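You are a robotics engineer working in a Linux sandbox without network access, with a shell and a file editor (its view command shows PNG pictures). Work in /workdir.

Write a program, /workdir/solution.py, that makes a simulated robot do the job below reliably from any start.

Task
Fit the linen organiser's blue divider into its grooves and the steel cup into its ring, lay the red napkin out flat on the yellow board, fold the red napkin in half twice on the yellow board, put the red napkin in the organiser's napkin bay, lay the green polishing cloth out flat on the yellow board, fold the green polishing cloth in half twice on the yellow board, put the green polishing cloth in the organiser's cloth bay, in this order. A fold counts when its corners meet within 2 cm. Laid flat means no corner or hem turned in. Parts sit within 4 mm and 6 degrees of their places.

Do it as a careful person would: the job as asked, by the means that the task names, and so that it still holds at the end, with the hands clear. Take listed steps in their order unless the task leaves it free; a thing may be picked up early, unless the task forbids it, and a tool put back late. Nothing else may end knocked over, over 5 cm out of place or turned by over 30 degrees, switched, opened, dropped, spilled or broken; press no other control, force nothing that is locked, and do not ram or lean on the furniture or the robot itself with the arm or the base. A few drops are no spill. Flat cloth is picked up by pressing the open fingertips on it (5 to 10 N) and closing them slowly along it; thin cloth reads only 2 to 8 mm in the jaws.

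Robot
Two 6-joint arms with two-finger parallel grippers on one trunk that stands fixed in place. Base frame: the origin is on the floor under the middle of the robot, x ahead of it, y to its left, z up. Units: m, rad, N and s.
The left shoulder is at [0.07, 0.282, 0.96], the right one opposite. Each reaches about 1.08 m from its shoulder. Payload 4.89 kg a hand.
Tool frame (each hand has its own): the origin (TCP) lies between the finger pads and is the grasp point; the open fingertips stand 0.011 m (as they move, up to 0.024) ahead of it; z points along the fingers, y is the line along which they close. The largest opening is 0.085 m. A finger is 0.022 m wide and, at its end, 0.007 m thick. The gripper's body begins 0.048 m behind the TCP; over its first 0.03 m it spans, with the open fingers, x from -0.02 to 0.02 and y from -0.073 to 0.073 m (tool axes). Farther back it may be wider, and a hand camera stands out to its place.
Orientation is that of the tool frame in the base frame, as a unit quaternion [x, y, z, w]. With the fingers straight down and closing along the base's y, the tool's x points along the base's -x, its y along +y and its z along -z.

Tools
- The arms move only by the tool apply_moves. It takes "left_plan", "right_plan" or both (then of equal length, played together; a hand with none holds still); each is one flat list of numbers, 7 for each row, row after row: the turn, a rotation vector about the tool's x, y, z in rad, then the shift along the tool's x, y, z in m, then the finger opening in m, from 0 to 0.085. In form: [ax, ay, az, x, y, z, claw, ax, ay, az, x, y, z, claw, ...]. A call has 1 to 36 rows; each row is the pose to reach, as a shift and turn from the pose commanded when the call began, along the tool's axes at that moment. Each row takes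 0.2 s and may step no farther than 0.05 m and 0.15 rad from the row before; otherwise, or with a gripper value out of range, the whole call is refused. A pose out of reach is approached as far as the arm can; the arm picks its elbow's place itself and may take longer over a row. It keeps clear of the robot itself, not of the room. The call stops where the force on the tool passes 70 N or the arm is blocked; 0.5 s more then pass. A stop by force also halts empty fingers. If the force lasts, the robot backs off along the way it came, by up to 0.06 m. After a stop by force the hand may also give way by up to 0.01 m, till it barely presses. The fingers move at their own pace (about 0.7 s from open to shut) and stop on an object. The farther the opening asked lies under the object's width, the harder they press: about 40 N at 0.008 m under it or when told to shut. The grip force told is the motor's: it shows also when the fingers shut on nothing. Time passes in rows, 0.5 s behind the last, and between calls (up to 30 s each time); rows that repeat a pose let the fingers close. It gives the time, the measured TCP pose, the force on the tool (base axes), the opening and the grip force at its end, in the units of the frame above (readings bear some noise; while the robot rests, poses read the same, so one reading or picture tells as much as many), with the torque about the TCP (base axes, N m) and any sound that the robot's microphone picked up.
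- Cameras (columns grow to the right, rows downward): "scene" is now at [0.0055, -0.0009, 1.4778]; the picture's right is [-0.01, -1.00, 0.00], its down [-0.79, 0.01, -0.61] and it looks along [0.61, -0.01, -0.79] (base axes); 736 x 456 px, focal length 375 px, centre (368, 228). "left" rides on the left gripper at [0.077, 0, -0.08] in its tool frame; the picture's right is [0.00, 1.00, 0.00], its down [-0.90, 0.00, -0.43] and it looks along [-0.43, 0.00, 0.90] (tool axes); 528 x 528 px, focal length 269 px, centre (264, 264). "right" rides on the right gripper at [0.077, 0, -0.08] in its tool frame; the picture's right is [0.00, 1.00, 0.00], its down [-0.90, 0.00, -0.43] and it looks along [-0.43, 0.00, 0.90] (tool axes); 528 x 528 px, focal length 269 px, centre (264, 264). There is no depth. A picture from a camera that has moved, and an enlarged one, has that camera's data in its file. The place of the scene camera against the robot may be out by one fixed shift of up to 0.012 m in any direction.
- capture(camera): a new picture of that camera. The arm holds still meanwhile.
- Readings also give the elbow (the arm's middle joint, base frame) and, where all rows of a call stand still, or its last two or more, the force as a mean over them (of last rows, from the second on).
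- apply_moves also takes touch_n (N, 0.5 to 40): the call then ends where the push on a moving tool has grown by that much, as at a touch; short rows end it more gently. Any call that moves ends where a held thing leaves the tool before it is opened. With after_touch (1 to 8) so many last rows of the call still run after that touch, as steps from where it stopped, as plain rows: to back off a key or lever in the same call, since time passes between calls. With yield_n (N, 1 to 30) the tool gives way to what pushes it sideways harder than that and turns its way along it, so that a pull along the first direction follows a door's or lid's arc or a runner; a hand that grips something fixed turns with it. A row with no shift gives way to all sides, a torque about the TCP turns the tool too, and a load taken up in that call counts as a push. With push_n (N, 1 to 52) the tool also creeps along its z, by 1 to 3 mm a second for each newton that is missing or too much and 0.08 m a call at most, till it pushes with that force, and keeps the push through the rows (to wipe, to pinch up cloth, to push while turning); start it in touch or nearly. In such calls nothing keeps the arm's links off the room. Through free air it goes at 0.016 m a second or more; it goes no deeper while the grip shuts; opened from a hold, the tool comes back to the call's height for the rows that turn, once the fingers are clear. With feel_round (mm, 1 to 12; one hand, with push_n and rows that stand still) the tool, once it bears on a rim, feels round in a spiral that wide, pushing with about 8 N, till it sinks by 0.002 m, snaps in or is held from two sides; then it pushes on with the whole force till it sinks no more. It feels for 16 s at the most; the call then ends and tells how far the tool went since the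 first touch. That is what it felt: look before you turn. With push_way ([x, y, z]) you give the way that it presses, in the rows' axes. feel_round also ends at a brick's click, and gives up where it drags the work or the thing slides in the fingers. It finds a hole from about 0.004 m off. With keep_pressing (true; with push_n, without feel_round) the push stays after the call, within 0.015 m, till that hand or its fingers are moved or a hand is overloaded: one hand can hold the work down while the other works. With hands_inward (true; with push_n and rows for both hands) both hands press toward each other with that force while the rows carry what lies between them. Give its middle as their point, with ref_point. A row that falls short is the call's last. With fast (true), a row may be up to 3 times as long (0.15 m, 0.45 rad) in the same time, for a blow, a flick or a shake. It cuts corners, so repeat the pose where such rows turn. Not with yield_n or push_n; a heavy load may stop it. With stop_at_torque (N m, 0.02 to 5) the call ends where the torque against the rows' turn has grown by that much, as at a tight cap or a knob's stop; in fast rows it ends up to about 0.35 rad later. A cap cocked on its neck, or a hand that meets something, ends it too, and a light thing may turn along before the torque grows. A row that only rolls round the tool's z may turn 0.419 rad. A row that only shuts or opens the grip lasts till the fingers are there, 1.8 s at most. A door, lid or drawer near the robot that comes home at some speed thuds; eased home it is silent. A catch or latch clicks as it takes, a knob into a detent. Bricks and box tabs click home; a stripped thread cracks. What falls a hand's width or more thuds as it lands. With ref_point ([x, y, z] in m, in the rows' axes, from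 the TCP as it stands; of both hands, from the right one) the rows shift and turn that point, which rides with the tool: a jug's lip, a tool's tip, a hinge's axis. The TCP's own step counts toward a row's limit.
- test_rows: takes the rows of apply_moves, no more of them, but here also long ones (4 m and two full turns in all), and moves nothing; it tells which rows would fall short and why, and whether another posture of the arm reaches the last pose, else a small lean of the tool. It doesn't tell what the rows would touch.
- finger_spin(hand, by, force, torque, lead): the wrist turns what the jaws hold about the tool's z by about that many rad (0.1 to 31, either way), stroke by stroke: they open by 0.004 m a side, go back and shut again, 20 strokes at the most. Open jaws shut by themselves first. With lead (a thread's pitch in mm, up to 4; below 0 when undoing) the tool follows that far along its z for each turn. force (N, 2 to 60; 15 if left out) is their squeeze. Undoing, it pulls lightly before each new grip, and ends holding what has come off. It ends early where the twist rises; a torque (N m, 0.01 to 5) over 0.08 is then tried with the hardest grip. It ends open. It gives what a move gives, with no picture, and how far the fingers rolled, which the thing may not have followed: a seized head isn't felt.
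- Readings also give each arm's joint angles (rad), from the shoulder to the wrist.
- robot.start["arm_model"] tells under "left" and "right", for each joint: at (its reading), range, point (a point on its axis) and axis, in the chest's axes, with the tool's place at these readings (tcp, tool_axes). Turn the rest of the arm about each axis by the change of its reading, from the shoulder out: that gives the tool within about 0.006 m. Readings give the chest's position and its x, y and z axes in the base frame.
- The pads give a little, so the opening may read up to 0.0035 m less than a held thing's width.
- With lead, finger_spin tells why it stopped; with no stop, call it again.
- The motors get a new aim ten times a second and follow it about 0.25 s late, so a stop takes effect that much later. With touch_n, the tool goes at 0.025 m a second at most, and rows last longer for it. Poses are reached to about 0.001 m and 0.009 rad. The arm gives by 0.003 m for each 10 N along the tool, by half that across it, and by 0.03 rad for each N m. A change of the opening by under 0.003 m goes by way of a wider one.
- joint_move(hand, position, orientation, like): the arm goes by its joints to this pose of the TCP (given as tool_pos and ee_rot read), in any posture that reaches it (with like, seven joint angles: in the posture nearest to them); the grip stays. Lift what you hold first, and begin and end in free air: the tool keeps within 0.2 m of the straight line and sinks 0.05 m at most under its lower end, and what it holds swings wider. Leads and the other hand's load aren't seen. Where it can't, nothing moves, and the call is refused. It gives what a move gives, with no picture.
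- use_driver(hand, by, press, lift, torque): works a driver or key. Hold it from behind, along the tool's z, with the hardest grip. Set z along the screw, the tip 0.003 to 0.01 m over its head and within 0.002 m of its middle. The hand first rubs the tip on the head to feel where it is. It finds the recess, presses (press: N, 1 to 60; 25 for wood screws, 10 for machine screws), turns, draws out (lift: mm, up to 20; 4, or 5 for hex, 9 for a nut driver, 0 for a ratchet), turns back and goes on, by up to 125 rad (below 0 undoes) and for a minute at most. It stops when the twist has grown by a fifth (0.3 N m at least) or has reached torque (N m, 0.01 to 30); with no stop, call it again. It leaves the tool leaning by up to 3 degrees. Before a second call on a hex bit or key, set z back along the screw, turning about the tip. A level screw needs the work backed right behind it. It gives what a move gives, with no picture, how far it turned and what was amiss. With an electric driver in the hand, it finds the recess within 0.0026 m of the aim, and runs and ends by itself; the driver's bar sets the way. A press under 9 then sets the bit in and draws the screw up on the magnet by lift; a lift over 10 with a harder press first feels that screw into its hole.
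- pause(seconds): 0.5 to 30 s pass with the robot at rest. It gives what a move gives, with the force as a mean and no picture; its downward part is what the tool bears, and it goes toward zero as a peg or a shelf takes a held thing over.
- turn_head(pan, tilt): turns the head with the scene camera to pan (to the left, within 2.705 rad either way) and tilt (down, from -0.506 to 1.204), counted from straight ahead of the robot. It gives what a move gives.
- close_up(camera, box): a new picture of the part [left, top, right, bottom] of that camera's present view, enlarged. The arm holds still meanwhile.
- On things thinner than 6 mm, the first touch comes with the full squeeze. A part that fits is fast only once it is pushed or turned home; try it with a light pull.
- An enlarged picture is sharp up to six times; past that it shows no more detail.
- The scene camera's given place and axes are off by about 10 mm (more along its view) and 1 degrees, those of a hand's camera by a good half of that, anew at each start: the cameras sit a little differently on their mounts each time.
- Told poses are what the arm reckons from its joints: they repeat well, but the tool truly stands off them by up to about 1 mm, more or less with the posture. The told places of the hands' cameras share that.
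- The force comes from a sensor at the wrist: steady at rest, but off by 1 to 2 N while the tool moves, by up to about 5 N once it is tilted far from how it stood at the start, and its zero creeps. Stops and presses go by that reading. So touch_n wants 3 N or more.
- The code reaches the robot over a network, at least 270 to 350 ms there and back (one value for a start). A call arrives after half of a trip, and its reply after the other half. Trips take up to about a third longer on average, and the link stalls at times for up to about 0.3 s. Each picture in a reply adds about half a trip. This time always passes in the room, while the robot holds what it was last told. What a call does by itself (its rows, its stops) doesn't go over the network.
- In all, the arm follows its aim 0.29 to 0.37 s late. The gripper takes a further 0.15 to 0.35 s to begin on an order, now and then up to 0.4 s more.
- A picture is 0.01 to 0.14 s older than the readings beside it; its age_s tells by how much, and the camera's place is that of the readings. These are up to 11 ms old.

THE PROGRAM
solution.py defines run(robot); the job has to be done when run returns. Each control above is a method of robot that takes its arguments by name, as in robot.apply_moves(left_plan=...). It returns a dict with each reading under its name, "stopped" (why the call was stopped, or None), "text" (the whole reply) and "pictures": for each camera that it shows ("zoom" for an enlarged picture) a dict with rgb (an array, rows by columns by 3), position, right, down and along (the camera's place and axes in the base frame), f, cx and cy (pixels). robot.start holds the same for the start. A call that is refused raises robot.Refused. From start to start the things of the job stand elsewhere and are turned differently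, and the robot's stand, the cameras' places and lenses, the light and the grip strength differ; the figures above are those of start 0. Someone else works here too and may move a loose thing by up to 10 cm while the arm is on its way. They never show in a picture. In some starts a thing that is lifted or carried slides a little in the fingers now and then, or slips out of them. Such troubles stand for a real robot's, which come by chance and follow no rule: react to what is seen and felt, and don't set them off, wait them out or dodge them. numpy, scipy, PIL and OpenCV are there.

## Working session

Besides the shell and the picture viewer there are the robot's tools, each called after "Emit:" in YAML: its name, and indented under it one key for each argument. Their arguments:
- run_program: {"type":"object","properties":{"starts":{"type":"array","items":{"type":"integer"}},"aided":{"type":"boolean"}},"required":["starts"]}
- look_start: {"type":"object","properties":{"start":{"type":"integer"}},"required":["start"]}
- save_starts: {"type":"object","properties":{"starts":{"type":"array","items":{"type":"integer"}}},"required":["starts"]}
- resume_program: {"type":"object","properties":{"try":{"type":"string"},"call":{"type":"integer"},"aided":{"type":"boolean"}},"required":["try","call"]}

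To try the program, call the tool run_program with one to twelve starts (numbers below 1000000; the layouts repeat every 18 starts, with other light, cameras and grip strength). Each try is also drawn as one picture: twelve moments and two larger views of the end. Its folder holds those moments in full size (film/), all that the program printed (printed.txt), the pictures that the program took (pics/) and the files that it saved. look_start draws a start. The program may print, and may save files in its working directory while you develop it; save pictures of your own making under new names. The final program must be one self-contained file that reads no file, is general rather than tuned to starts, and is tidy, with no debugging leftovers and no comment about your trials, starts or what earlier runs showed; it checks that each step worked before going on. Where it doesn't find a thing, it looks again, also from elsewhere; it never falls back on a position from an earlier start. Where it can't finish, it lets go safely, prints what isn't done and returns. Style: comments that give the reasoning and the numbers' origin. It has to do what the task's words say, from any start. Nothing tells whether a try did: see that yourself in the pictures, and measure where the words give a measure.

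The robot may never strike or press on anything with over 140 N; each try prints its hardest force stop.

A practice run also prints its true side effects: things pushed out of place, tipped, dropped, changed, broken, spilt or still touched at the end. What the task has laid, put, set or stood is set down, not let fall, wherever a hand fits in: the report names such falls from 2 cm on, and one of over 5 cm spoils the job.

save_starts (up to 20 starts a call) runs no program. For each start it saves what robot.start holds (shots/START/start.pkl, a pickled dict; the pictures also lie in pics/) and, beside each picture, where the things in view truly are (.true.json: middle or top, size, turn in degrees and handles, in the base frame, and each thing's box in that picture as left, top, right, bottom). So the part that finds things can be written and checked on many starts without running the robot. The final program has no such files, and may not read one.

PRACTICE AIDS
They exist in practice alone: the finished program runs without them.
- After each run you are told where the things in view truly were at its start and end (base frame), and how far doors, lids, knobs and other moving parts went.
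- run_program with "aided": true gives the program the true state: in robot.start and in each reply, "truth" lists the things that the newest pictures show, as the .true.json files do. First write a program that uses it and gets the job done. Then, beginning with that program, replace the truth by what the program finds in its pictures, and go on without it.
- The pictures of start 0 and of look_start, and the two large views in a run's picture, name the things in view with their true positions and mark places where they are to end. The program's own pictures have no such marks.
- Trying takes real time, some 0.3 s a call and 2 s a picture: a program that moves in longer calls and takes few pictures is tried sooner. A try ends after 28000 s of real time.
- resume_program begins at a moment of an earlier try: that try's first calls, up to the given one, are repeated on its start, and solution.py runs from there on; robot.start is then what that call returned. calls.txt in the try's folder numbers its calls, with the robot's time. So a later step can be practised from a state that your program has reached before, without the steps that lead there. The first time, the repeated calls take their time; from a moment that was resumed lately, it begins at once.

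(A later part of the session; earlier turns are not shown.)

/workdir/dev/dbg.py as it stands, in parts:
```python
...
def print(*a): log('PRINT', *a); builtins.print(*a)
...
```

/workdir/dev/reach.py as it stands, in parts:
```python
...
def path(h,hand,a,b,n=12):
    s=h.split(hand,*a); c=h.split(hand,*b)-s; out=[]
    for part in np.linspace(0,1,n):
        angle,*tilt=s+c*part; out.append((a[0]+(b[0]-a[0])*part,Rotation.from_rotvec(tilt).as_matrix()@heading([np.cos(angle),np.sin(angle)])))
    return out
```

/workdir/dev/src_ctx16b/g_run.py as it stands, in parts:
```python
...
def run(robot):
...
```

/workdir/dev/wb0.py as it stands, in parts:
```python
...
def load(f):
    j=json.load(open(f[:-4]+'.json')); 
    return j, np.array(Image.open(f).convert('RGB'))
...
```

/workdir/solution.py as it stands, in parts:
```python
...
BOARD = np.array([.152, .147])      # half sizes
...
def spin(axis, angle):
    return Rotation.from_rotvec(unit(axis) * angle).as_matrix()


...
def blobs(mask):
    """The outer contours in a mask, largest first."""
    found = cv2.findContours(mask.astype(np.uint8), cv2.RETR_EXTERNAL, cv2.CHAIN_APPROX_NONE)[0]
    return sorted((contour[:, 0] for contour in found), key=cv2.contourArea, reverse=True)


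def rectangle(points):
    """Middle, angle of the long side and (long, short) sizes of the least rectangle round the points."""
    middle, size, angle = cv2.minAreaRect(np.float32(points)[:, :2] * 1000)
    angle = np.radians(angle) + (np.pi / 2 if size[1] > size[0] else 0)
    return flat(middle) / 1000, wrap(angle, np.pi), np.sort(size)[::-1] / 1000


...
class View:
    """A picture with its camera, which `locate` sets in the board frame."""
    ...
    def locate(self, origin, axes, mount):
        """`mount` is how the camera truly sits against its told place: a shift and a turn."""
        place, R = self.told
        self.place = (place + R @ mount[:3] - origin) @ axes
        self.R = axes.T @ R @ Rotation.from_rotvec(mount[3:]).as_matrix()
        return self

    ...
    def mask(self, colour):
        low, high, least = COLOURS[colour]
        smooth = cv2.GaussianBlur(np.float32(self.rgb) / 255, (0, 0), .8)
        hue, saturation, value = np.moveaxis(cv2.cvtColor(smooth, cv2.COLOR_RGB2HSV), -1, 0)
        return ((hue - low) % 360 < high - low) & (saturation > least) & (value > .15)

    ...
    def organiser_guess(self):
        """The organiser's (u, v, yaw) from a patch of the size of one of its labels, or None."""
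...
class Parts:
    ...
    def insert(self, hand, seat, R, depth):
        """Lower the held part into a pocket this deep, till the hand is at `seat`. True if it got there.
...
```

```bash
cd /workdir/dev/src; cat f_cloths.py
```

```text
# ---------------------------------------------------------------- the cloths

def corners_of(outline, angle):
    """The outline's corners, by their sides in the turned frame: (-, -), (+, -), (+, +), (-, +).

    Blur rounds a corner off by about a pixel, 2 mm, which is added again.
    """
    ways = np.array([-U - V, U - V, U + V, V - U]) @ spin(UP, angle).T
    return outline[(outline @ ways.T).argmax(0)] + ways * .002


def slant(outline, edge):
    """How far most of the outline is turned from the board's edges. What hangs off the table is left out."""
    chords = np.roll(outline, -12, 0) - np.roll(outline, 12, 0)
    chords = chords[(outline[:, 1] > edge + .005) & (outline[:, 0] > outline[:, 0].max() - .2)]
    return np.angle(np.sum((chords[:, 0] + 1j * chords[:, 1]) ** 4)) / 4


def pose_of(corners):
    """The middle of four corners, and how far their sides are turned."""
    sides = np.roll(corners, -1, 0) - corners
    return corners.mean(0), bearing(sides[0] - sides[2] + np.cross(sides[1] - sides[3], UP))


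def measures(corners, length, width):
    """Whether the corners make this rectangle, to the 2 cm that the job allows."""
    sides = np.linalg.norm(np.roll(corners, -1, 0) - corners, axis=1)
    diagonals = np.linalg.norm(corners[:2] - corners[2:], axis=1)
    misses = np.r_[np.sort(sides) - [width, width, length, length], diagonals - np.hypot(length, width)]
    return np.abs(misses).max() < .025


def short(claw):
    """How far the fingertips stand behind their shut place at this opening."""
    return TIP - np.interp(claw, (0, .02, .04, .06, OPEN), (TIP, .0237, .0222, .0185, .011))


def rolled(roll):
    """Tool axes with the fingers swung from straight down toward +v, closing in that same plane."""
    return spin(U, roll) @ heading(U)


class Cloths:
    """Lays out, folds and stows the cloths.

    A pinch leaves a lasting crease, which shortens the cloth and spoils the folds. So a cloth is
    slid till a hem sticks out over the table's edge, and is taken there with a finger on each face.
    """

    PRESS = 7           # newtons: amid the 5 to 10 at which fingertips carry flat cloth along
    CREASE = 15         # newtons: twice as hard, to leave a lasting crease
    OVERHANG = .022     # a longer hem droops too steeply to be scooped up
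    BITE = .019         # how much of it comes between the pads
    SPOT = np.array([.015, -.005, 0])   # where an open cloth lies: all on the board, and far from the other one
    # A folded-over layer settles aside as it is let go, the thicker green one more. These (u, v) aims make up for it.
    FIRST_AIM = {'red': (-.003, .002), 'green': (-.009, .002)}
    SECOND_AIM = {'red': (.002, -.002), 'green': (.006, -.002)}
    # The way that a packet is drawn into its bay, from v. For the cloth bay, the cup bars the other one.
    STOW_TURN = {'red': -np.pi / 2, 'green': 0.}
    # Where that stroke begins and ends, sideways. The green packet's lowest layer flares as it hangs, and a
    # slanted stroke combs it outward, where a straight one may roll it under.
    SLANT = {'red': (0, 0), 'green': (-.022, .007)}

    def __init__(self, hands, eyes):
        self.hands, self.eyes = hands, eyes
        self.view = None        # the last picture of the cloth in work
        self.outline = None     # its outline there
        self.corners = None     # and its corners

    def find(self, colour, first=RIGHT):
        """The cloth's outline. The right camera sees all of the board, the left one the table before it."""
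        stations = {RIGHT: ((0, -.11, .34), V), LEFT: ((-.30, 0, .33), U)}
        for hand in sorted(HANDS, key=lambda hand: hand != first):
            self.hands.park(*set(HANDS) - {hand})
            self.view = self.eyes.look(hand, *stations[hand])
            outline = self.view.cloth(colour)
            if outline is not None:
                return outline
        raise Unfinished(f'the {colour} cloth was not found')

    def look(self, colour, first=RIGHT):
        self.outline = self.find(colour, first)
        self.corners = corners_of(self.outline, slant(self.outline, self.eyes.edge))
        return self.corners

    def alight(self, hand, point, R, claw):
        """Bring the open fingertips to 5 mm over a point of the cloth."""
        hands = self.hands
        hands.park(*set(HANDS) - {hand})
        point = flat(point) + UP * (ground(point) - short(claw))
        hands.travel({hand: (point + UP * .08, R, claw)}, hold=0)
        hands.go({hand: [(point + UP * height, R, claw) for height in (.04, .025, .015, .009, .005)]}, hold=1)

    def rise(self, hand):
        self.hands.go({hand: (self.hands.pos(hand) + UP * .05, None, None)}, step=.025)

    def slide(self, hand, point, R, legs, claw=OPEN):
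        """Press the open fingertips on a point, and draw the cloth along. Each leg is a place and a turn."""
        hands = self.hands
        self.alight(hand, point, R, claw)
        stops = [flat(hands.pos(hand))] * 4
        for place, angle in legs:
            change = np.r_[place[:2], angle] - stops[-1]
            rows = int(max(np.linalg.norm(change[:2]) / .012, abs(change[2]) / .06)) + 2
            stops += list(stops[-1] + np.outer(np.arange(1, rows + 1) / rows, change))
        stops += stops[-1:]
        for first in range(0, len(stops), ROWS):
            height = hands.pos(hand)[2]
            hands.play({hand: [(np.array([u, v, height]), spin(UP, angle) @ R, claw)
                               for u, v, angle in stops[first:first + ROWS]]}, push_n=self.PRESS)
        self.rise(hand)

    def scoop(self, hand, u, roll=1., claw=.06, droop=.028):
        """Take the hem that sticks out over the table's edge. True if the fingers hold it.

        Shut on straight, the drooping hem would buckle. So the lower finger first rises along the
        table's face till it carries the hem, and then stays where it is while the upper one comes down.
        """
        hands, R = self.hands, rolled(roll)

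        def lower_tip(v, z, claw):
            tip = np.array([u, self.eyes.edge + v, TABLE + z])
            return tip + R[:, 2] * short(claw) + R[:, 1] * claw / 2, R, claw
        hands.travel({hand: lower_tip(-.028, -droop, claw)}, hold=0)
        hands.go({hand: lower_tip(-.004, -droop, claw)}, step=.01, hold=1)
        shutting = [lower_tip(-.003, .001, left) for left in np.linspace(claw - .01, 0, round(claw / .0101))]
        hands.go({hand: [lower_tip(-.004, 0, claw)] + shutting}, step=.008, hold=1)
        hands.grip(0, hand)
        if hands.holds(hand):
            return True
        self.draw_out(hand)
        return False

    def draw_out(self, *holding, claw=.012):
        """Open a little, and draw the lower finger out from under the hem."""
        hands = self.hands
        hands.grip(claw, *holding)
        back = {hand: -V * np.sign(hands.rot(hand)[1, 2]) for hand in holding}
        hands.go({hand: [(hands.pos(hand) + back[hand] * x + UP * z, None, None) for x, z in ((.03, .003), (.04, .04))]
                  for hand in holding}, step=.008)

    def carry(self, grips, stops, step=.02, hold=0):
        """Move the hands through stops of (v, z, roll), each one counted from its own point."""
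        return self.hands.go({hand: [(point + [0, v, z], rolled(roll), None) for v, z, roll in stops]
                              for hand, point in grips.items()}, step=step, hold=hold)

    def make_room(self):
        """Draw the green cloth back if it reaches into the red one's place, as it may after freeing the cup."""
        outline, corner = self.find('green', LEFT), self.SPOT + (V - U) * (CLOTHS['red'] / 2 + .008)
        over = outline[outline[:, 1] < corner[1], 0].max(initial=-1) - corner[0]
        if over > 0:
            middle = outline.mean(0)
            self.slide(LEFT, middle, heading(U), [(middle - U * (over + .005), 0)])

    def sweep(self, side, first, last):
        """Press the left fingertips on the cloth, and move the one on this side by 4 mm a row. The other stays."""
        point, R = self.hands.pos(LEFT), self.hands.rot(LEFT)
        claws = np.r_[[first] * 3, np.linspace(first, last, int(abs(last - first) / .004) + 1), [last] * 4]
        # The fingers are a row late. A row without any shift would wait for them, hence the 0.4 mm.
        shifts = [(.0004 * (row % 2), side * (late - first) / 2, short(late) - short(first))
                  for row, late in enumerate(np.r_[first, claws])]
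        self.hands.play({LEFT: [(point + R @ shift, R, claw) for shift, claw in zip(shifts, claws)]}, push_n=self.PRESS)

    def hop(self, point, angle, side, path):
        """Pinch a dart into the hem, and lift it along the path. True if the fingers had hold of it.

        The dart runs across the hem, so its crease shortens no layer of the folds.
        """
        hands, claw = self.hands, .05       # between fingers under 40 mm apart, the cloth may not buckle
        self.alight(LEFT, point - V * side * claw / 2, spin(UP, angle) @ heading(U), claw)
        self.sweep(side, claw, 0)
        hands.grip(0, LEFT)
        held = hands.holds(LEFT)
        if held:
            hands.go({LEFT: [(flat(hands.pos(LEFT)) + shift, None, None) for shift in path]}, step=.01, hold=1)
        self.sweep(side, 0, claw + .006)
        self.rise(LEFT)
        return held

    def hang_out(self, corners, green):
        """Slide the red cloth toward the table's edge, till its inner corner is near v = 0.01. True if it was moved.

        Some 60 mm then hang down. Their weight keeps the hem taut as it passes the board's corner;
        that of 130 mm would draw the cloth off the table. `green` is the v where the other cloth begins.
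        """
        edge = self.eyes.edge
        if corners[1, 1] < edge - .008:     # the outer corner hardly droops, so it tells where the inner one is
            out = min(.05, corners[1, 1] + CLOTHS['red'] - .01)
        elif corners[2, 1] > green + .015:
            out = min(.03, corners[2, 1] - .01)
        else:                               # the inner corner is hidden
            out = .025
        # The dart is made before the board's edge, and over 30 mm of hem ahead of it would turn under.
        back = np.clip(corners[2, 0] + BOARD[0] - .016, 0, .02)
        if out > .005:
            point = np.array([corners[:, 0].mean(), edge + out + .016, 0])
            self.slide(LEFT, point, heading(V), [(point - V * out - U * back, 0)])
        return out > .005

    def cross_edge(self, colour):
        """Bring the +u hem up on the board, whose edge is a wall to it.

        A lifted dart clears some 80 mm of the hem to each side. The hem's outer end passes beside the
        board, so one dart near its inner end will do.
        """
        step, side = -BOARD[0], 1 if colour == 'red' else -1
        for attempt in range(4):
            corners, outline = self.look(colour, LEFT), self.outline
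            angle = bearing(corners[2] - corners[1]) - np.pi / 2
            hem = outline[((outline - corners[1]) @ spin(UP, angle) @ U > -.014)
                          & (outline[:, 1] > corners[1, 1] + .02) & (np.abs(outline[:, 1]) < BOARD[1])]
            if hem[:, 0].min(initial=1) > step + .002:
                return
            if colour == 'red':     # the green cloth overlaps it, and must stay out of the pinch
                green = self.view.cloth('green')
                green = 1 if green is None else green[green[:, 0] > step - .05, 1].min(initial=1)
                if attempt == 0 and self.hang_out(corners, green):
                    continue
                v = min(np.clip(-.025, corners[2, 1] - .045, corners[2, 1] - .015), green - .012)
            else:
                v = corners[1, 1] + .015
            # The dart is 18 mm behind the hem, but both fingers must stand on one side of the board's edge.
            u = hem[np.abs(hem[:, 1] - v + side * .025).argmin(), 0]
            u = (u if u > step + .035 else min(u, step - .025 * abs(angle))) - .018
            # The hem lands while it moves away from its inner corner, which then trails and cannot turn under.
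            if colour == 'red':
                path = (0, .005, .055), (.06, .025, .055), (.095, .005, .012), (.10, .005, .004)
            else:
                far = max(step + .07 - u, .05)
                path = (0, -.005, .04), (far - .035, -.05, .04), (far - .005, -.035, .012), (far, -.035, .004)
            if self.hop(np.array([u, v, 0]), angle, side, path):
                return
        raise Unfinished(f"the {colour} cloth could not be lifted over the board's edge")

    def lay_out(self, colour):
        """Bring the open cloth to the middle of the board by stages, with a look after each.

        It is always pulled by its leading hem. Pushed or turned while a hem hangs off the table, it would buckle.
        """
        size, step, edge, hand = CLOTHS[colour], -BOARD[0], self.eyes.edge, LEFT
        if colour == 'red':
            self.make_room()
        self.cross_edge(colour)
        for _ in range(6):
            corners = self.look(colour, hand)
            angle = bearing(corners[2] - corners[1]) - np.pi / 2
            middle, ahead, hand = corners.mean(0), spin(UP, angle) @ U, RIGHT
            lead = corners[1:3].mean(0) - ahead * .025
            if middle[1] > .04:                     # first into line with the board
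                point = corners[:2].mean(0) + V * .035
                self.slide(LEFT, point, heading(V), [(point - V * (middle[1] + .01), 0)])
                hand = LEFT
            elif middle[0] > step + .08:            # last, when it is mostly on the board, into place
                middle, angle = pose_of(corners)
                if (np.abs(corners[:, :2]) < BOARD - .002).all() and abs(angle) < .1:
                    # A turned-in corner or hem shortens a side, a diagonal or the area.
                    area = cv2.contourArea(np.float32(self.outline[:, :2]))
                    if measures(corners, size, size) and area > .88 * size ** 2:
                        return
                    break
                if corners[:2, 1].min() < edge + .005:      # what hangs off the table is not seen
                    middle = corners[2:].mean(0) - spin(UP, angle) @ V * size / 2
                lead = unit(self.SPOT - middle) * min(.08, 2 * np.linalg.norm(self.SPOT - middle))
                self.slide(RIGHT, middle + lead, spin(UP, angle) @ heading(V),
                           [(self.SPOT + lead @ spin(UP, angle), -angle)])
            elif lead[0] < step + .015:             # too little of it is on the board for both fingers to stand there
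                self.slide(LEFT, lead - U * .05, heading(U), [(lead - U * .02, 0)])
                hand = LEFT
            else:
                self.slide(RIGHT, lead, spin(UP, angle) @ heading(U),
                           [((self.SPOT[0] + size / 2 - .03, lead[1]), -.6 * angle)])
        raise Unfinished(f'the {colour} cloth would not lie flat on the board')

    def present(self, colour, u, quarters=0):
        """Turn the cloth, and slide it till its -v hem sticks out over the table's edge. Returns its corners."""
        hem, corners, turn = self.eyes.edge - self.OVERHANG, np.roll(self.corners, quarters, 0), quarters * np.pi / 2
        lengths = np.linalg.norm(corners[[3, 2]] - corners[:2], axis=1)
        packet = lengths.mean() < .2
        for _ in range(5):
            if packet:      # its fold is stiff, and stands out straight
                middle, angle = corners.mean(0), bearing(corners[1] - corners[0])
            else:           # its hem droops, so the far corners and the sides' lengths tell where that is
                far = corners[[3, 2]]
                corners[:2] = far + [unit(side) * length for side, length in zip(corners[:2] - far, lengths)]
                middle, angle = pose_of(corners)
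                if np.linalg.norm(far[1] - far[0]) > .2:    # it is open, and will fold between its sides' middles
                    angle = bearing(corners[1:3].sum(0) - corners[::3].sum(0))
            misses = corners[:2, 1] - hem
            if abs(corners[:2, 0].mean() - u) < .012 and abs(misses.mean()) < .005 and np.abs(misses).max() < .009:
                return corners
            end = np.array([u, hem, 0]) + (middle - corners[:2].mean(0)) @ spin(UP, angle)
            legs = [(0 * U, -angle)] if turn else []
            self.slide(RIGHT, middle, spin(UP, angle + turn) @ heading(V), legs + [(end, -angle)],
                       .05 if packet else OPEN)     # wider, a finger would land on the packet's raised fold
            corners, turn = self.look(colour), 0.
        raise Unfinished(f"the {colour} cloth's hem would not come to the table's edge")

    def retreat(self, colour):
        """After a missed scoop, slide the cloth back from the table's edge, to measure it anew."""
        middle = self.look(colour).mean(0)
        self.slide(RIGHT, middle, heading(V), [(middle * U, 0)])
        self.look(colour)

    def fold_once(self, colour):
        """Lift the cloth by two corners, lay its free hem down, and lay the held hem on that one."""
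        hands, edge, size = self.hands, self.eyes.edge, CLOTHS[colour]
        for _ in range(3):
            corners = self.present(colour, .01)
            grips = {LEFT: corners[0, 0] + .018, RIGHT: corners[1, 0] - .018}
            # This pose swings the right shoulder out of the place where the left wrist goes to scoop.
            hands.travel({RIGHT: (np.array([grips[RIGHT], .03, .15]), rolled(.9), .06)}, hold=0)
            if self.scoop(LEFT, grips[LEFT]):
                self.carry({LEFT: U * grips[LEFT]}, [(edge, .004, .5)])
                if self.scoop(RIGHT, grips[RIGHT]):
                    break
                self.draw_out(LEFT)
            self.retreat(colour)
        else:
            raise Unfinished(f'the {colour} cloth could not be taken by its corners')
        hang, hem = size - self.BITE, -size / 4
        points = {hand: U * (u - .007) for hand, u in grips.items()}       # the corners are to lie well on the yellow
        # Drawn in over the table's edge, the free hem is stroked backward and cannot turn under.
        self.carry(points, [(edge + .007, .03, .5), (-.12, .15, .4), (-.12, hang + .02, .3),
                            (edge - .033, hang + .02, .3), (edge - .033, hang - .035, .3)], hold=2)
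        # The fold forms where the hands turn back, so they stop there and cut no corner.
        self.carry(points, [(hem + .06, hang - .035, .3), (hem + .15, hang - .123, .3)], .013)
        self.carry(points, [(hem + .085, .07, .35)], .013, 2)
        # Each hand's camera now sees the free corner that it has to meet.
        shifts = {}
        for index, (hand, corner) in enumerate(zip(HANDS, corners)):
            free = np.array([corner[0], hem, 0])
            outline = self.eyes.snap(hand).cloth(colour, free[:2] - (.15, .05), free[:2] + (.15, .08), 2000)
            if outline is not None:
                free = corners_of(outline, 0)[index]
            shifts[hand] = (free - corner)[:2] + self.FIRST_AIM[colour]
        across = np.mean([shift[0] for shift in shifts.values()])
        hands.go({hand: [(np.array([grips[hand] + across, edge + shift[1] + v, z]), rolled(.9), None)
                         for v, z in ((.02, .035), (.003, .019))] for hand, shift in shifts.items()}, step=.01, hold=1)
        self.draw_out(*grips)
        if not measures(self.look(colour), size, size / 2):
            raise Unfinished(f"the {colour} cloth's first fold is not true")

    def crease(self):
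        """Press the strip's fold flat on the half that is carried over next.

        Left round, that fold stands up as a roll when it is bent, and keeps the packet's corners apart.
        """
        middle, angle = pose_of(self.corners)
        turn = spin(UP, angle)
        outline = (self.outline - middle) @ turn
        for u in (OPEN / 2, .072):      # the open fingers press the middle, the end and two places between
            v = outline[np.abs(outline[:, 0] - u) < .03, 1].max() - .008
            self.alight(RIGHT, middle + turn @ [u, v, 0], turn @ heading(V), OPEN)
            self.hands.press(RIGHT, self.CREASE, 6)
            self.rise(RIGHT)

    def fold_again(self, colour):
        """Carry one end of the strip over onto the other. If the strip hung, its two layers would splay."""
        size, quarters = CLOTHS[colour], -1
        self.crease()
        for _ in range(3):
            corners, quarters = self.present(colour, -.066, quarters), 0
            # Held off its middle, the end droops to one side and stays curled. Only the left hand
            # can roll over, and it reaches no farther than u = -0.058.
            grip = min(corners[:2, 0].mean() + .003, -.058)
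            near = self.outline[np.abs(self.outline[:, 1] + BOARD[1] - .009) < .005, 0].min()
            self.hands.park(RIGHT)
            if self.scoop(LEFT, grip):
                across, along = self.SECOND_AIM[colour]
                start = self.eyes.edge - .003
                end = corners[3, 1] - (start - corners[0, 1]) + along
                # The arc is flatter than a half circle, so that it leaves the other end lying still.
                radius = (end - start) / 2
                self.carry({LEFT: U * grip}, [(start + radius * (1 - np.cos(angle)), .8 * radius * np.sin(angle), roll)
                                              for angle, roll in np.linspace((.3, 1.), (2.6, -.9), 9)], .015)
                self.carry({LEFT: U * (grip + corners[3, 0] - near + across)}, [(end, .019, -.9)], .01, 1)
                self.draw_out(LEFT)
                self.look(colour)
                if np.abs(rectangle(self.outline)[2] - size / 2 - .01).max() < .028:      # its height enlarges it
                    return
            self.retreat(colour)
            if not measures(self.corners, size, size / 2):
                break
        raise Unfinished(f"the {colour} cloth's second fold is not true")

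    def over_bay(self, colour, aside, way, z, roll, swing=0.):
        """A goal for the right hand, from a bay's middle. `way` runs to the wall that the packet is drawn over."""
        turn = spin(UP, self.eyes.organiser[2] + self.STOW_TURN[colour])
        point = self.eyes.in_organiser(BAYS[colour]) + turn @ [aside, way, z]
        return point, spin(UP, swing) @ turn @ rolled(roll), None

    def lay_down(self, colour):
        """Draw the hanging packet in over its bay's far wall, which strokes the free hems backward.

        The wall is at 0.085, and the hems may hang 15 mm behind the fingertips. One that came down
        inside would turn under.
        """
        hands, goal, (first, last) = self.hands, partial(self.over_bay, colour), self.SLANT[colour]
        clear = WALL + CLOTHS[colour] / 2 - self.BITE       # the height at which the hems pass the wall
        for stance in ((.7, 0), (.9, 0), (1.1, 0), (1.1, -.2)):     # each is more in the arm's line, to reach farther
            beyond = goal(first, .105, clear + .02, *stance)
            if hands.reaches(RIGHT, *beyond[:2]):
                break
        hands.go({RIGHT: [goal(0, -.02, .18, .7), beyond]}, step=.02, hold=2)
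        far = np.linalg.norm(flat(hands.pos(RIGHT)) - goal(first, 0, 0, 0)[0]) - .002       # as far as the arm got
        hands.go({RIGHT: [goal(first, far, clear - .015, *stance), goal(last, .03, WALL + .06, .7),
                          goal(last, -.032, .042, .55)]}, step=.01, hold=1)

    def stow(self, colour):
        """Take the packet by the middle of its last fold, which keeps the layers in line, and lay it in its bay."""
        hands, edge = self.hands, self.eyes.edge
        self.eyes.find_organiser()
        # Four flat layers read up to 5 mm. More is a fold that stands on edge in the jaws, and leaves the
        # inner layers loose. The last try takes what it gets.
        for most in (.0058, .0058, OPEN):
            grip = self.present(colour, .075)[:2, 0].mean()
            if self.scoop(RIGHT, grip, 1.2, OPEN, .015):
                if hands.gap(RIGHT) < most:
                    break
                self.draw_out(RIGHT, claw=.03)
            self.retreat(colour)
        else:
            raise Unfinished(f'the folded {colour} cloth could not be taken')
        self.carry({RIGHT: U * grip}, [(edge + .007, .03, 1.), (-.14, .18, .7)])
        self.lay_down(colour)
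        # The lower finger stays nearly still as the hand opens, and is then drawn out along itself.
        hands.go({RIGHT: (hands.pos(RIGHT) + hands.rot(RIGHT)[:, 1] * .008, None, .024)}, hold=3)
        hands.go({RIGHT: [self.over_bay(colour, self.SLANT[colour][1], way, z, .55)
                          for way, z in ((-.041, .072), (-.05, .12))]}, step=.008, hold=1)
        if not self.stowed(colour, self.eyes.look(RIGHT, *self.eyes.OVER_BAYS)):
            raise Unfinished(f'the {colour} cloth does not lie folded in its bay')

    def stowed(self, colour, view):
        bay, half = self.eyes.in_organiser(BAYS[colour])[:2], CLOTHS[colour] / 2
        outline = view.cloth(colour, bay - .13, bay + .13)
        if outline is None:
            return False
        # Off the board, the pale border is added all round, and the packet's height enlarges it too.
        middle, _, size = rectangle(outline)
        return np.abs(middle[:2] - bay).max() < .04 and half - .03 < size[1] and size[0] < half + .065
```

```bash
cd /workdir; cat > dev/wb1.py <<'E'
import sys,glob,json,re,numpy as np,cv2
sys.path.insert(0,'/workdir')
from PIL import Image
import solution as S
from multiprocessing import Pool
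def balance(rgb,lo,hi):
    pixels=np.float32(rgb).reshape(-1,3); pixels=pixels[(pixels.min(1)>25)&(pixels.max(1)<245)]
    cast=np.median(pixels/pixels[:,1:2],0)
    return np.clip(cast,lo,hi)/cast
def sight(f,g):
    j=json.load(open(f[:-4]+'.json')); j={k:np.array(v) if isinstance(v,list) else v for k,v in j.items()}
    j['rgb']=np.uint8(np.clip(np.array(Image.open(f).convert('RGB'))*g,0,255))
    view=S.View('scene',j); heights=np.arange(.55,.95,.002); best='noboard'
    for edge in S.blobs(view.mask('yellow'))[:2]:
        view.locate(np.zeros(3),np.eye(3),np.zeros(6))
        z=min(heights,key=lambda z:abs(S.rectangle(view.cast(edge,z))[2].sum()-2*S.BOARD.sum()))
        middle,yaw,size=S.rectangle(view.cast(edge,z))
        for q in range(4 if np.abs(size-2*S.BOARD).max()<.02 else 0):
            best='nolabel'
            if view.locate(middle+S.UP*z,S.spin(S.UP,yaw+q*np.pi/2),np.zeros(6)).organiser_guess() is not None: return 'ok%.3f'%z
    return best
def job(a):
    s,d=a
    rgb=np.array(Image.open(d+'/pics/000_scene.png').convert('RGB'))
    fs=sorted(glob.glob(d+'/pics/00[014]_scene.png'))
    out=[]
    for g in (np.ones(3),balance(rgb,(1,1,.94),(1.1,1,1.02)),balance(rgb,(1.05,1,.98),(1.05,1,.98))):
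        out.append([sight(f,g) for f in fs if '000' not in f[-14:]] or [sight(fs[0],g)])
    return s,out
if __name__=='__main__':
    seen={}
    for d in sorted(glob.glob('runs/*_start*')):
        m=re.search(r'start(\d+)',d)
        if m and glob.glob(d+'/pics/000_scene.png'): seen[int(m.group(1))]=d
    with Pool(8) as p: R=p.map(job,sorted(seen.items()))
    for k in range(3):
        print(k,'first ok',sum(o[k][0].startswith('ok') for s,o in R),'any ok',sum(any(x.startswith('ok') for x in o[k]) for s,o in R),len(R))
    for s,o in R:
        if not all(x[-1].startswith('ok') for x in o) : print(s,o)
E
nproc; time python3 dev/wb1.py
```

```text
2
0 first ok 149 any ok 149 153
1 first ok 150 any ok 150 153
2 first ok 151 any ok 151 153
13 [['nolabel'], ['nolabel'], ['nolabel']]
144 [['nolabel'], ['nolabel'], ['nolabel']]
242 [['nolabel'], ['nolabel'], ['ok0.768']]
290 [['noboard', 'noboard'], ['ok0.752', 'ok0.752'], ['ok0.752', 'ok0.752']]
real	0m15.585s
user	0m28.743s
sys	0m1.888s
```

```bash
cd /workdir; cat dev/sheet93.py; ls runs/099_start294/pics | grep png | tr '\n' ' '; echo; ls runs/099_start296/pics | grep png | tr '\n' ' '
```

```text
import glob, os, sys, re
from PIL import Image, ImageDraw
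run = sys.argv[1]
dirs = sorted(glob.glob(f'/workdir/runs/{run}_start*'))
def pics(d):
    fs = sorted(glob.glob(d + '/pics/*.png'))
    return fs, ''.join(os.path.basename(f).split('_')[1][0].upper() for f in fs)
rows = []
for d in dirs:
    fs, s = pics(d)
    singles = [m.start() + 1 for m in re.finditer('RLR', s) if m.start() > 10][-2:]
    sel = []
    for i in singles:
        sel += [fs[i - 2], fs[i + 2], fs[i + 4]]
    sel.append(fs[-1])
    rows.append((d[-3:], sel))
W = 270
for k in range(0, len(rows), 4):
    sheet = Image.new('RGB', (W * 7, W * 4))
    for r, (name, sel) in enumerate(rows[k:k + 4]):
        for c, f in enumerate(sel):
            im = Image.open(f).convert('RGB')
            im = im.crop((104, 60, 424, 380)) if c < 6 else im.crop((40, 20, 488, 468))
            im = im.resize((W, W), Image.LANCZOS)
            ImageDraw.Draw(im).text((3, 3), name + ' ' + os.path.basename(f)[:3], fill=(255, 255, 0))
            sheet.paste(im, (c * W, r * W))
    sheet.save(f'/workdir/sheets/stages_{run}_{k // 4}.png')
000_left.png 000_right.png 000_scene.png 001_scene.png 010_right.png 013_right.png 016_right.png 019_right.png 021_right.png 024_right.png 028_left.png 030_left.png 033_left.png 037_left.png 040_left.png 042_left.png 052_left.png 055_left.png 062_left.png 082_left.png 085_left.png 088_left.png 091_right.png 094_right.png 096_right.png 100_left.png 124_left.png 127_right.png 130_right.png 132_right.png 136_left.png 138_left.png 145_left.png 156_left.png 164_right.png 170_right.png 177_right.png 193_left.png 194_right.png 201_right.png 217_right.png 231_right.png 233_right.png 235_right.png 237_right.png 244_right.png 257_right.png 260_left.png 270_left.png 277_left.png 284_right.png 291_right.png 306_left.png 307_right.png 313_right.png 329_right.png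 342_right.png 344_right.png 346_right.png 348_right.png 355_right.png 361_right.png 373_right.png 
```

```bash
cd /workdir; python3 - <<'E'
from PIL import Image, ImageDraw
def sheet(run,names,out,W=380,cols=4):
    rows=(len(names)+cols-1)//cols
    s=Image.new('RGB',(W*cols,W*rows))
    for i,n in enumerate(names):
        im=Image.open(f'runs/{run}/pics/{n}.png').convert('RGB').crop((64,40,464,440)).resize((W,W),Image.LANCZOS)
        ImageDraw.Draw(im).text((3,3),run[-3:]+' '+n,fill=(255,255,0)); s.paste(im,((i%cols)*W,(i//cols)*W))
    s.save(out)
sheet('099_start294',['177_right','201_right','217_right','231_right','237_right','244_right','257_right','373_right'],'sheets/a294.png')
sheet('099_start296',['345_right','361_right','374_right','386_right','395_right','401_right','407_right','416_right','422_right','428_right','435_right','446_right'],'sheets/a296.png')
E
sed -n 236,258p runs/099_start294/calls.txt; tail -62 runs/099_start296/calls.txt | tr '\n' ';'
```

```text
236 605.4 s apply_moves
237 611.2 s apply_moves
238 612.6 s apply_moves
239 617.0 s apply_moves
240 617.3 s capture
241 619.9 s apply_moves
242 622.0 s apply_moves
243 625.6 s apply_moves
244 627.0 s apply_moves
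245 629.7 s apply_moves
246 630.0 s capture
247 634.6 s apply_moves
248 638.4 s apply_moves
249 640.2 s apply_moves
250 643.4 s apply_moves
251 644.6 s apply_moves
252 646.4 s apply_moves
253 649.2 s apply_moves
254 650.9 s apply_moves
255 654.1 s apply_moves
256 655.3 s apply_moves
257 661.9 s apply_moves
258 668.0 s apply_moves
334 862.5 s apply_moves;335 863.9 s apply_moves;336 866.7 s apply_moves;337 867.1 s capture;338 872.3 s apply_moves;339 874.1 s apply_moves;340 877.3 s apply_moves;341 878.5 s apply_moves;342 880.1 s apply_moves;343 882.9 s apply_moves;344 887.9 s apply_moves;345 888.4 s capture;346 891.3 s apply_moves;347 893.5 s apply_moves;348 898.1 s apply_moves;349 899.5 s apply_moves;350 902.1 s apply_moves;351 902.5 s capture;352 905.2 s apply_moves;353 907.6 s apply_moves;354 912.0 s apply_moves;355 913.4 s apply_moves;356 916.2 s apply_moves;357 916.6 s capture;358 921.8 s apply_moves;359 923.6 s apply_moves;360 926.8 s apply_moves;361 928.0 s apply_moves;362 929.9 s apply_moves;363 932.7 s apply_moves;364 937.7 s apply_moves;365 938.2 s capture;366 941.0 s apply_moves;367 943.4 s apply_moves;368 948.0 s apply_moves;369 949.4 s apply_moves;370 952.0 s apply_moves;371 952.4 s capture;372 954.9 s apply_moves;373 957.1 s apply_moves;374 961.7 s apply_moves;375 963.1 s apply_moves;376 965.9 s apply_moves;377 966.3 s capture;378 969.0 s apply_moves;379 971.4 s apply_moves;380 973.8 s apply_moves;381 975.2 s apply_moves;382 978.1 s apply_moves;383 978.5 s capture;384 983.6 s apply_moves;385 985.4 s apply_moves;386 988.6 s apply_moves;387 989.8 s apply_moves;388 992.8 s apply_moves;389 998.8 s apply_moves;390 1004.6 s apply_moves;391 1006.4 s apply_moves;392 1009.8 s apply_moves;393 1016.4 s apply_moves;394 1016.8 s capture;395 1021.2 s apply_moves;
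```

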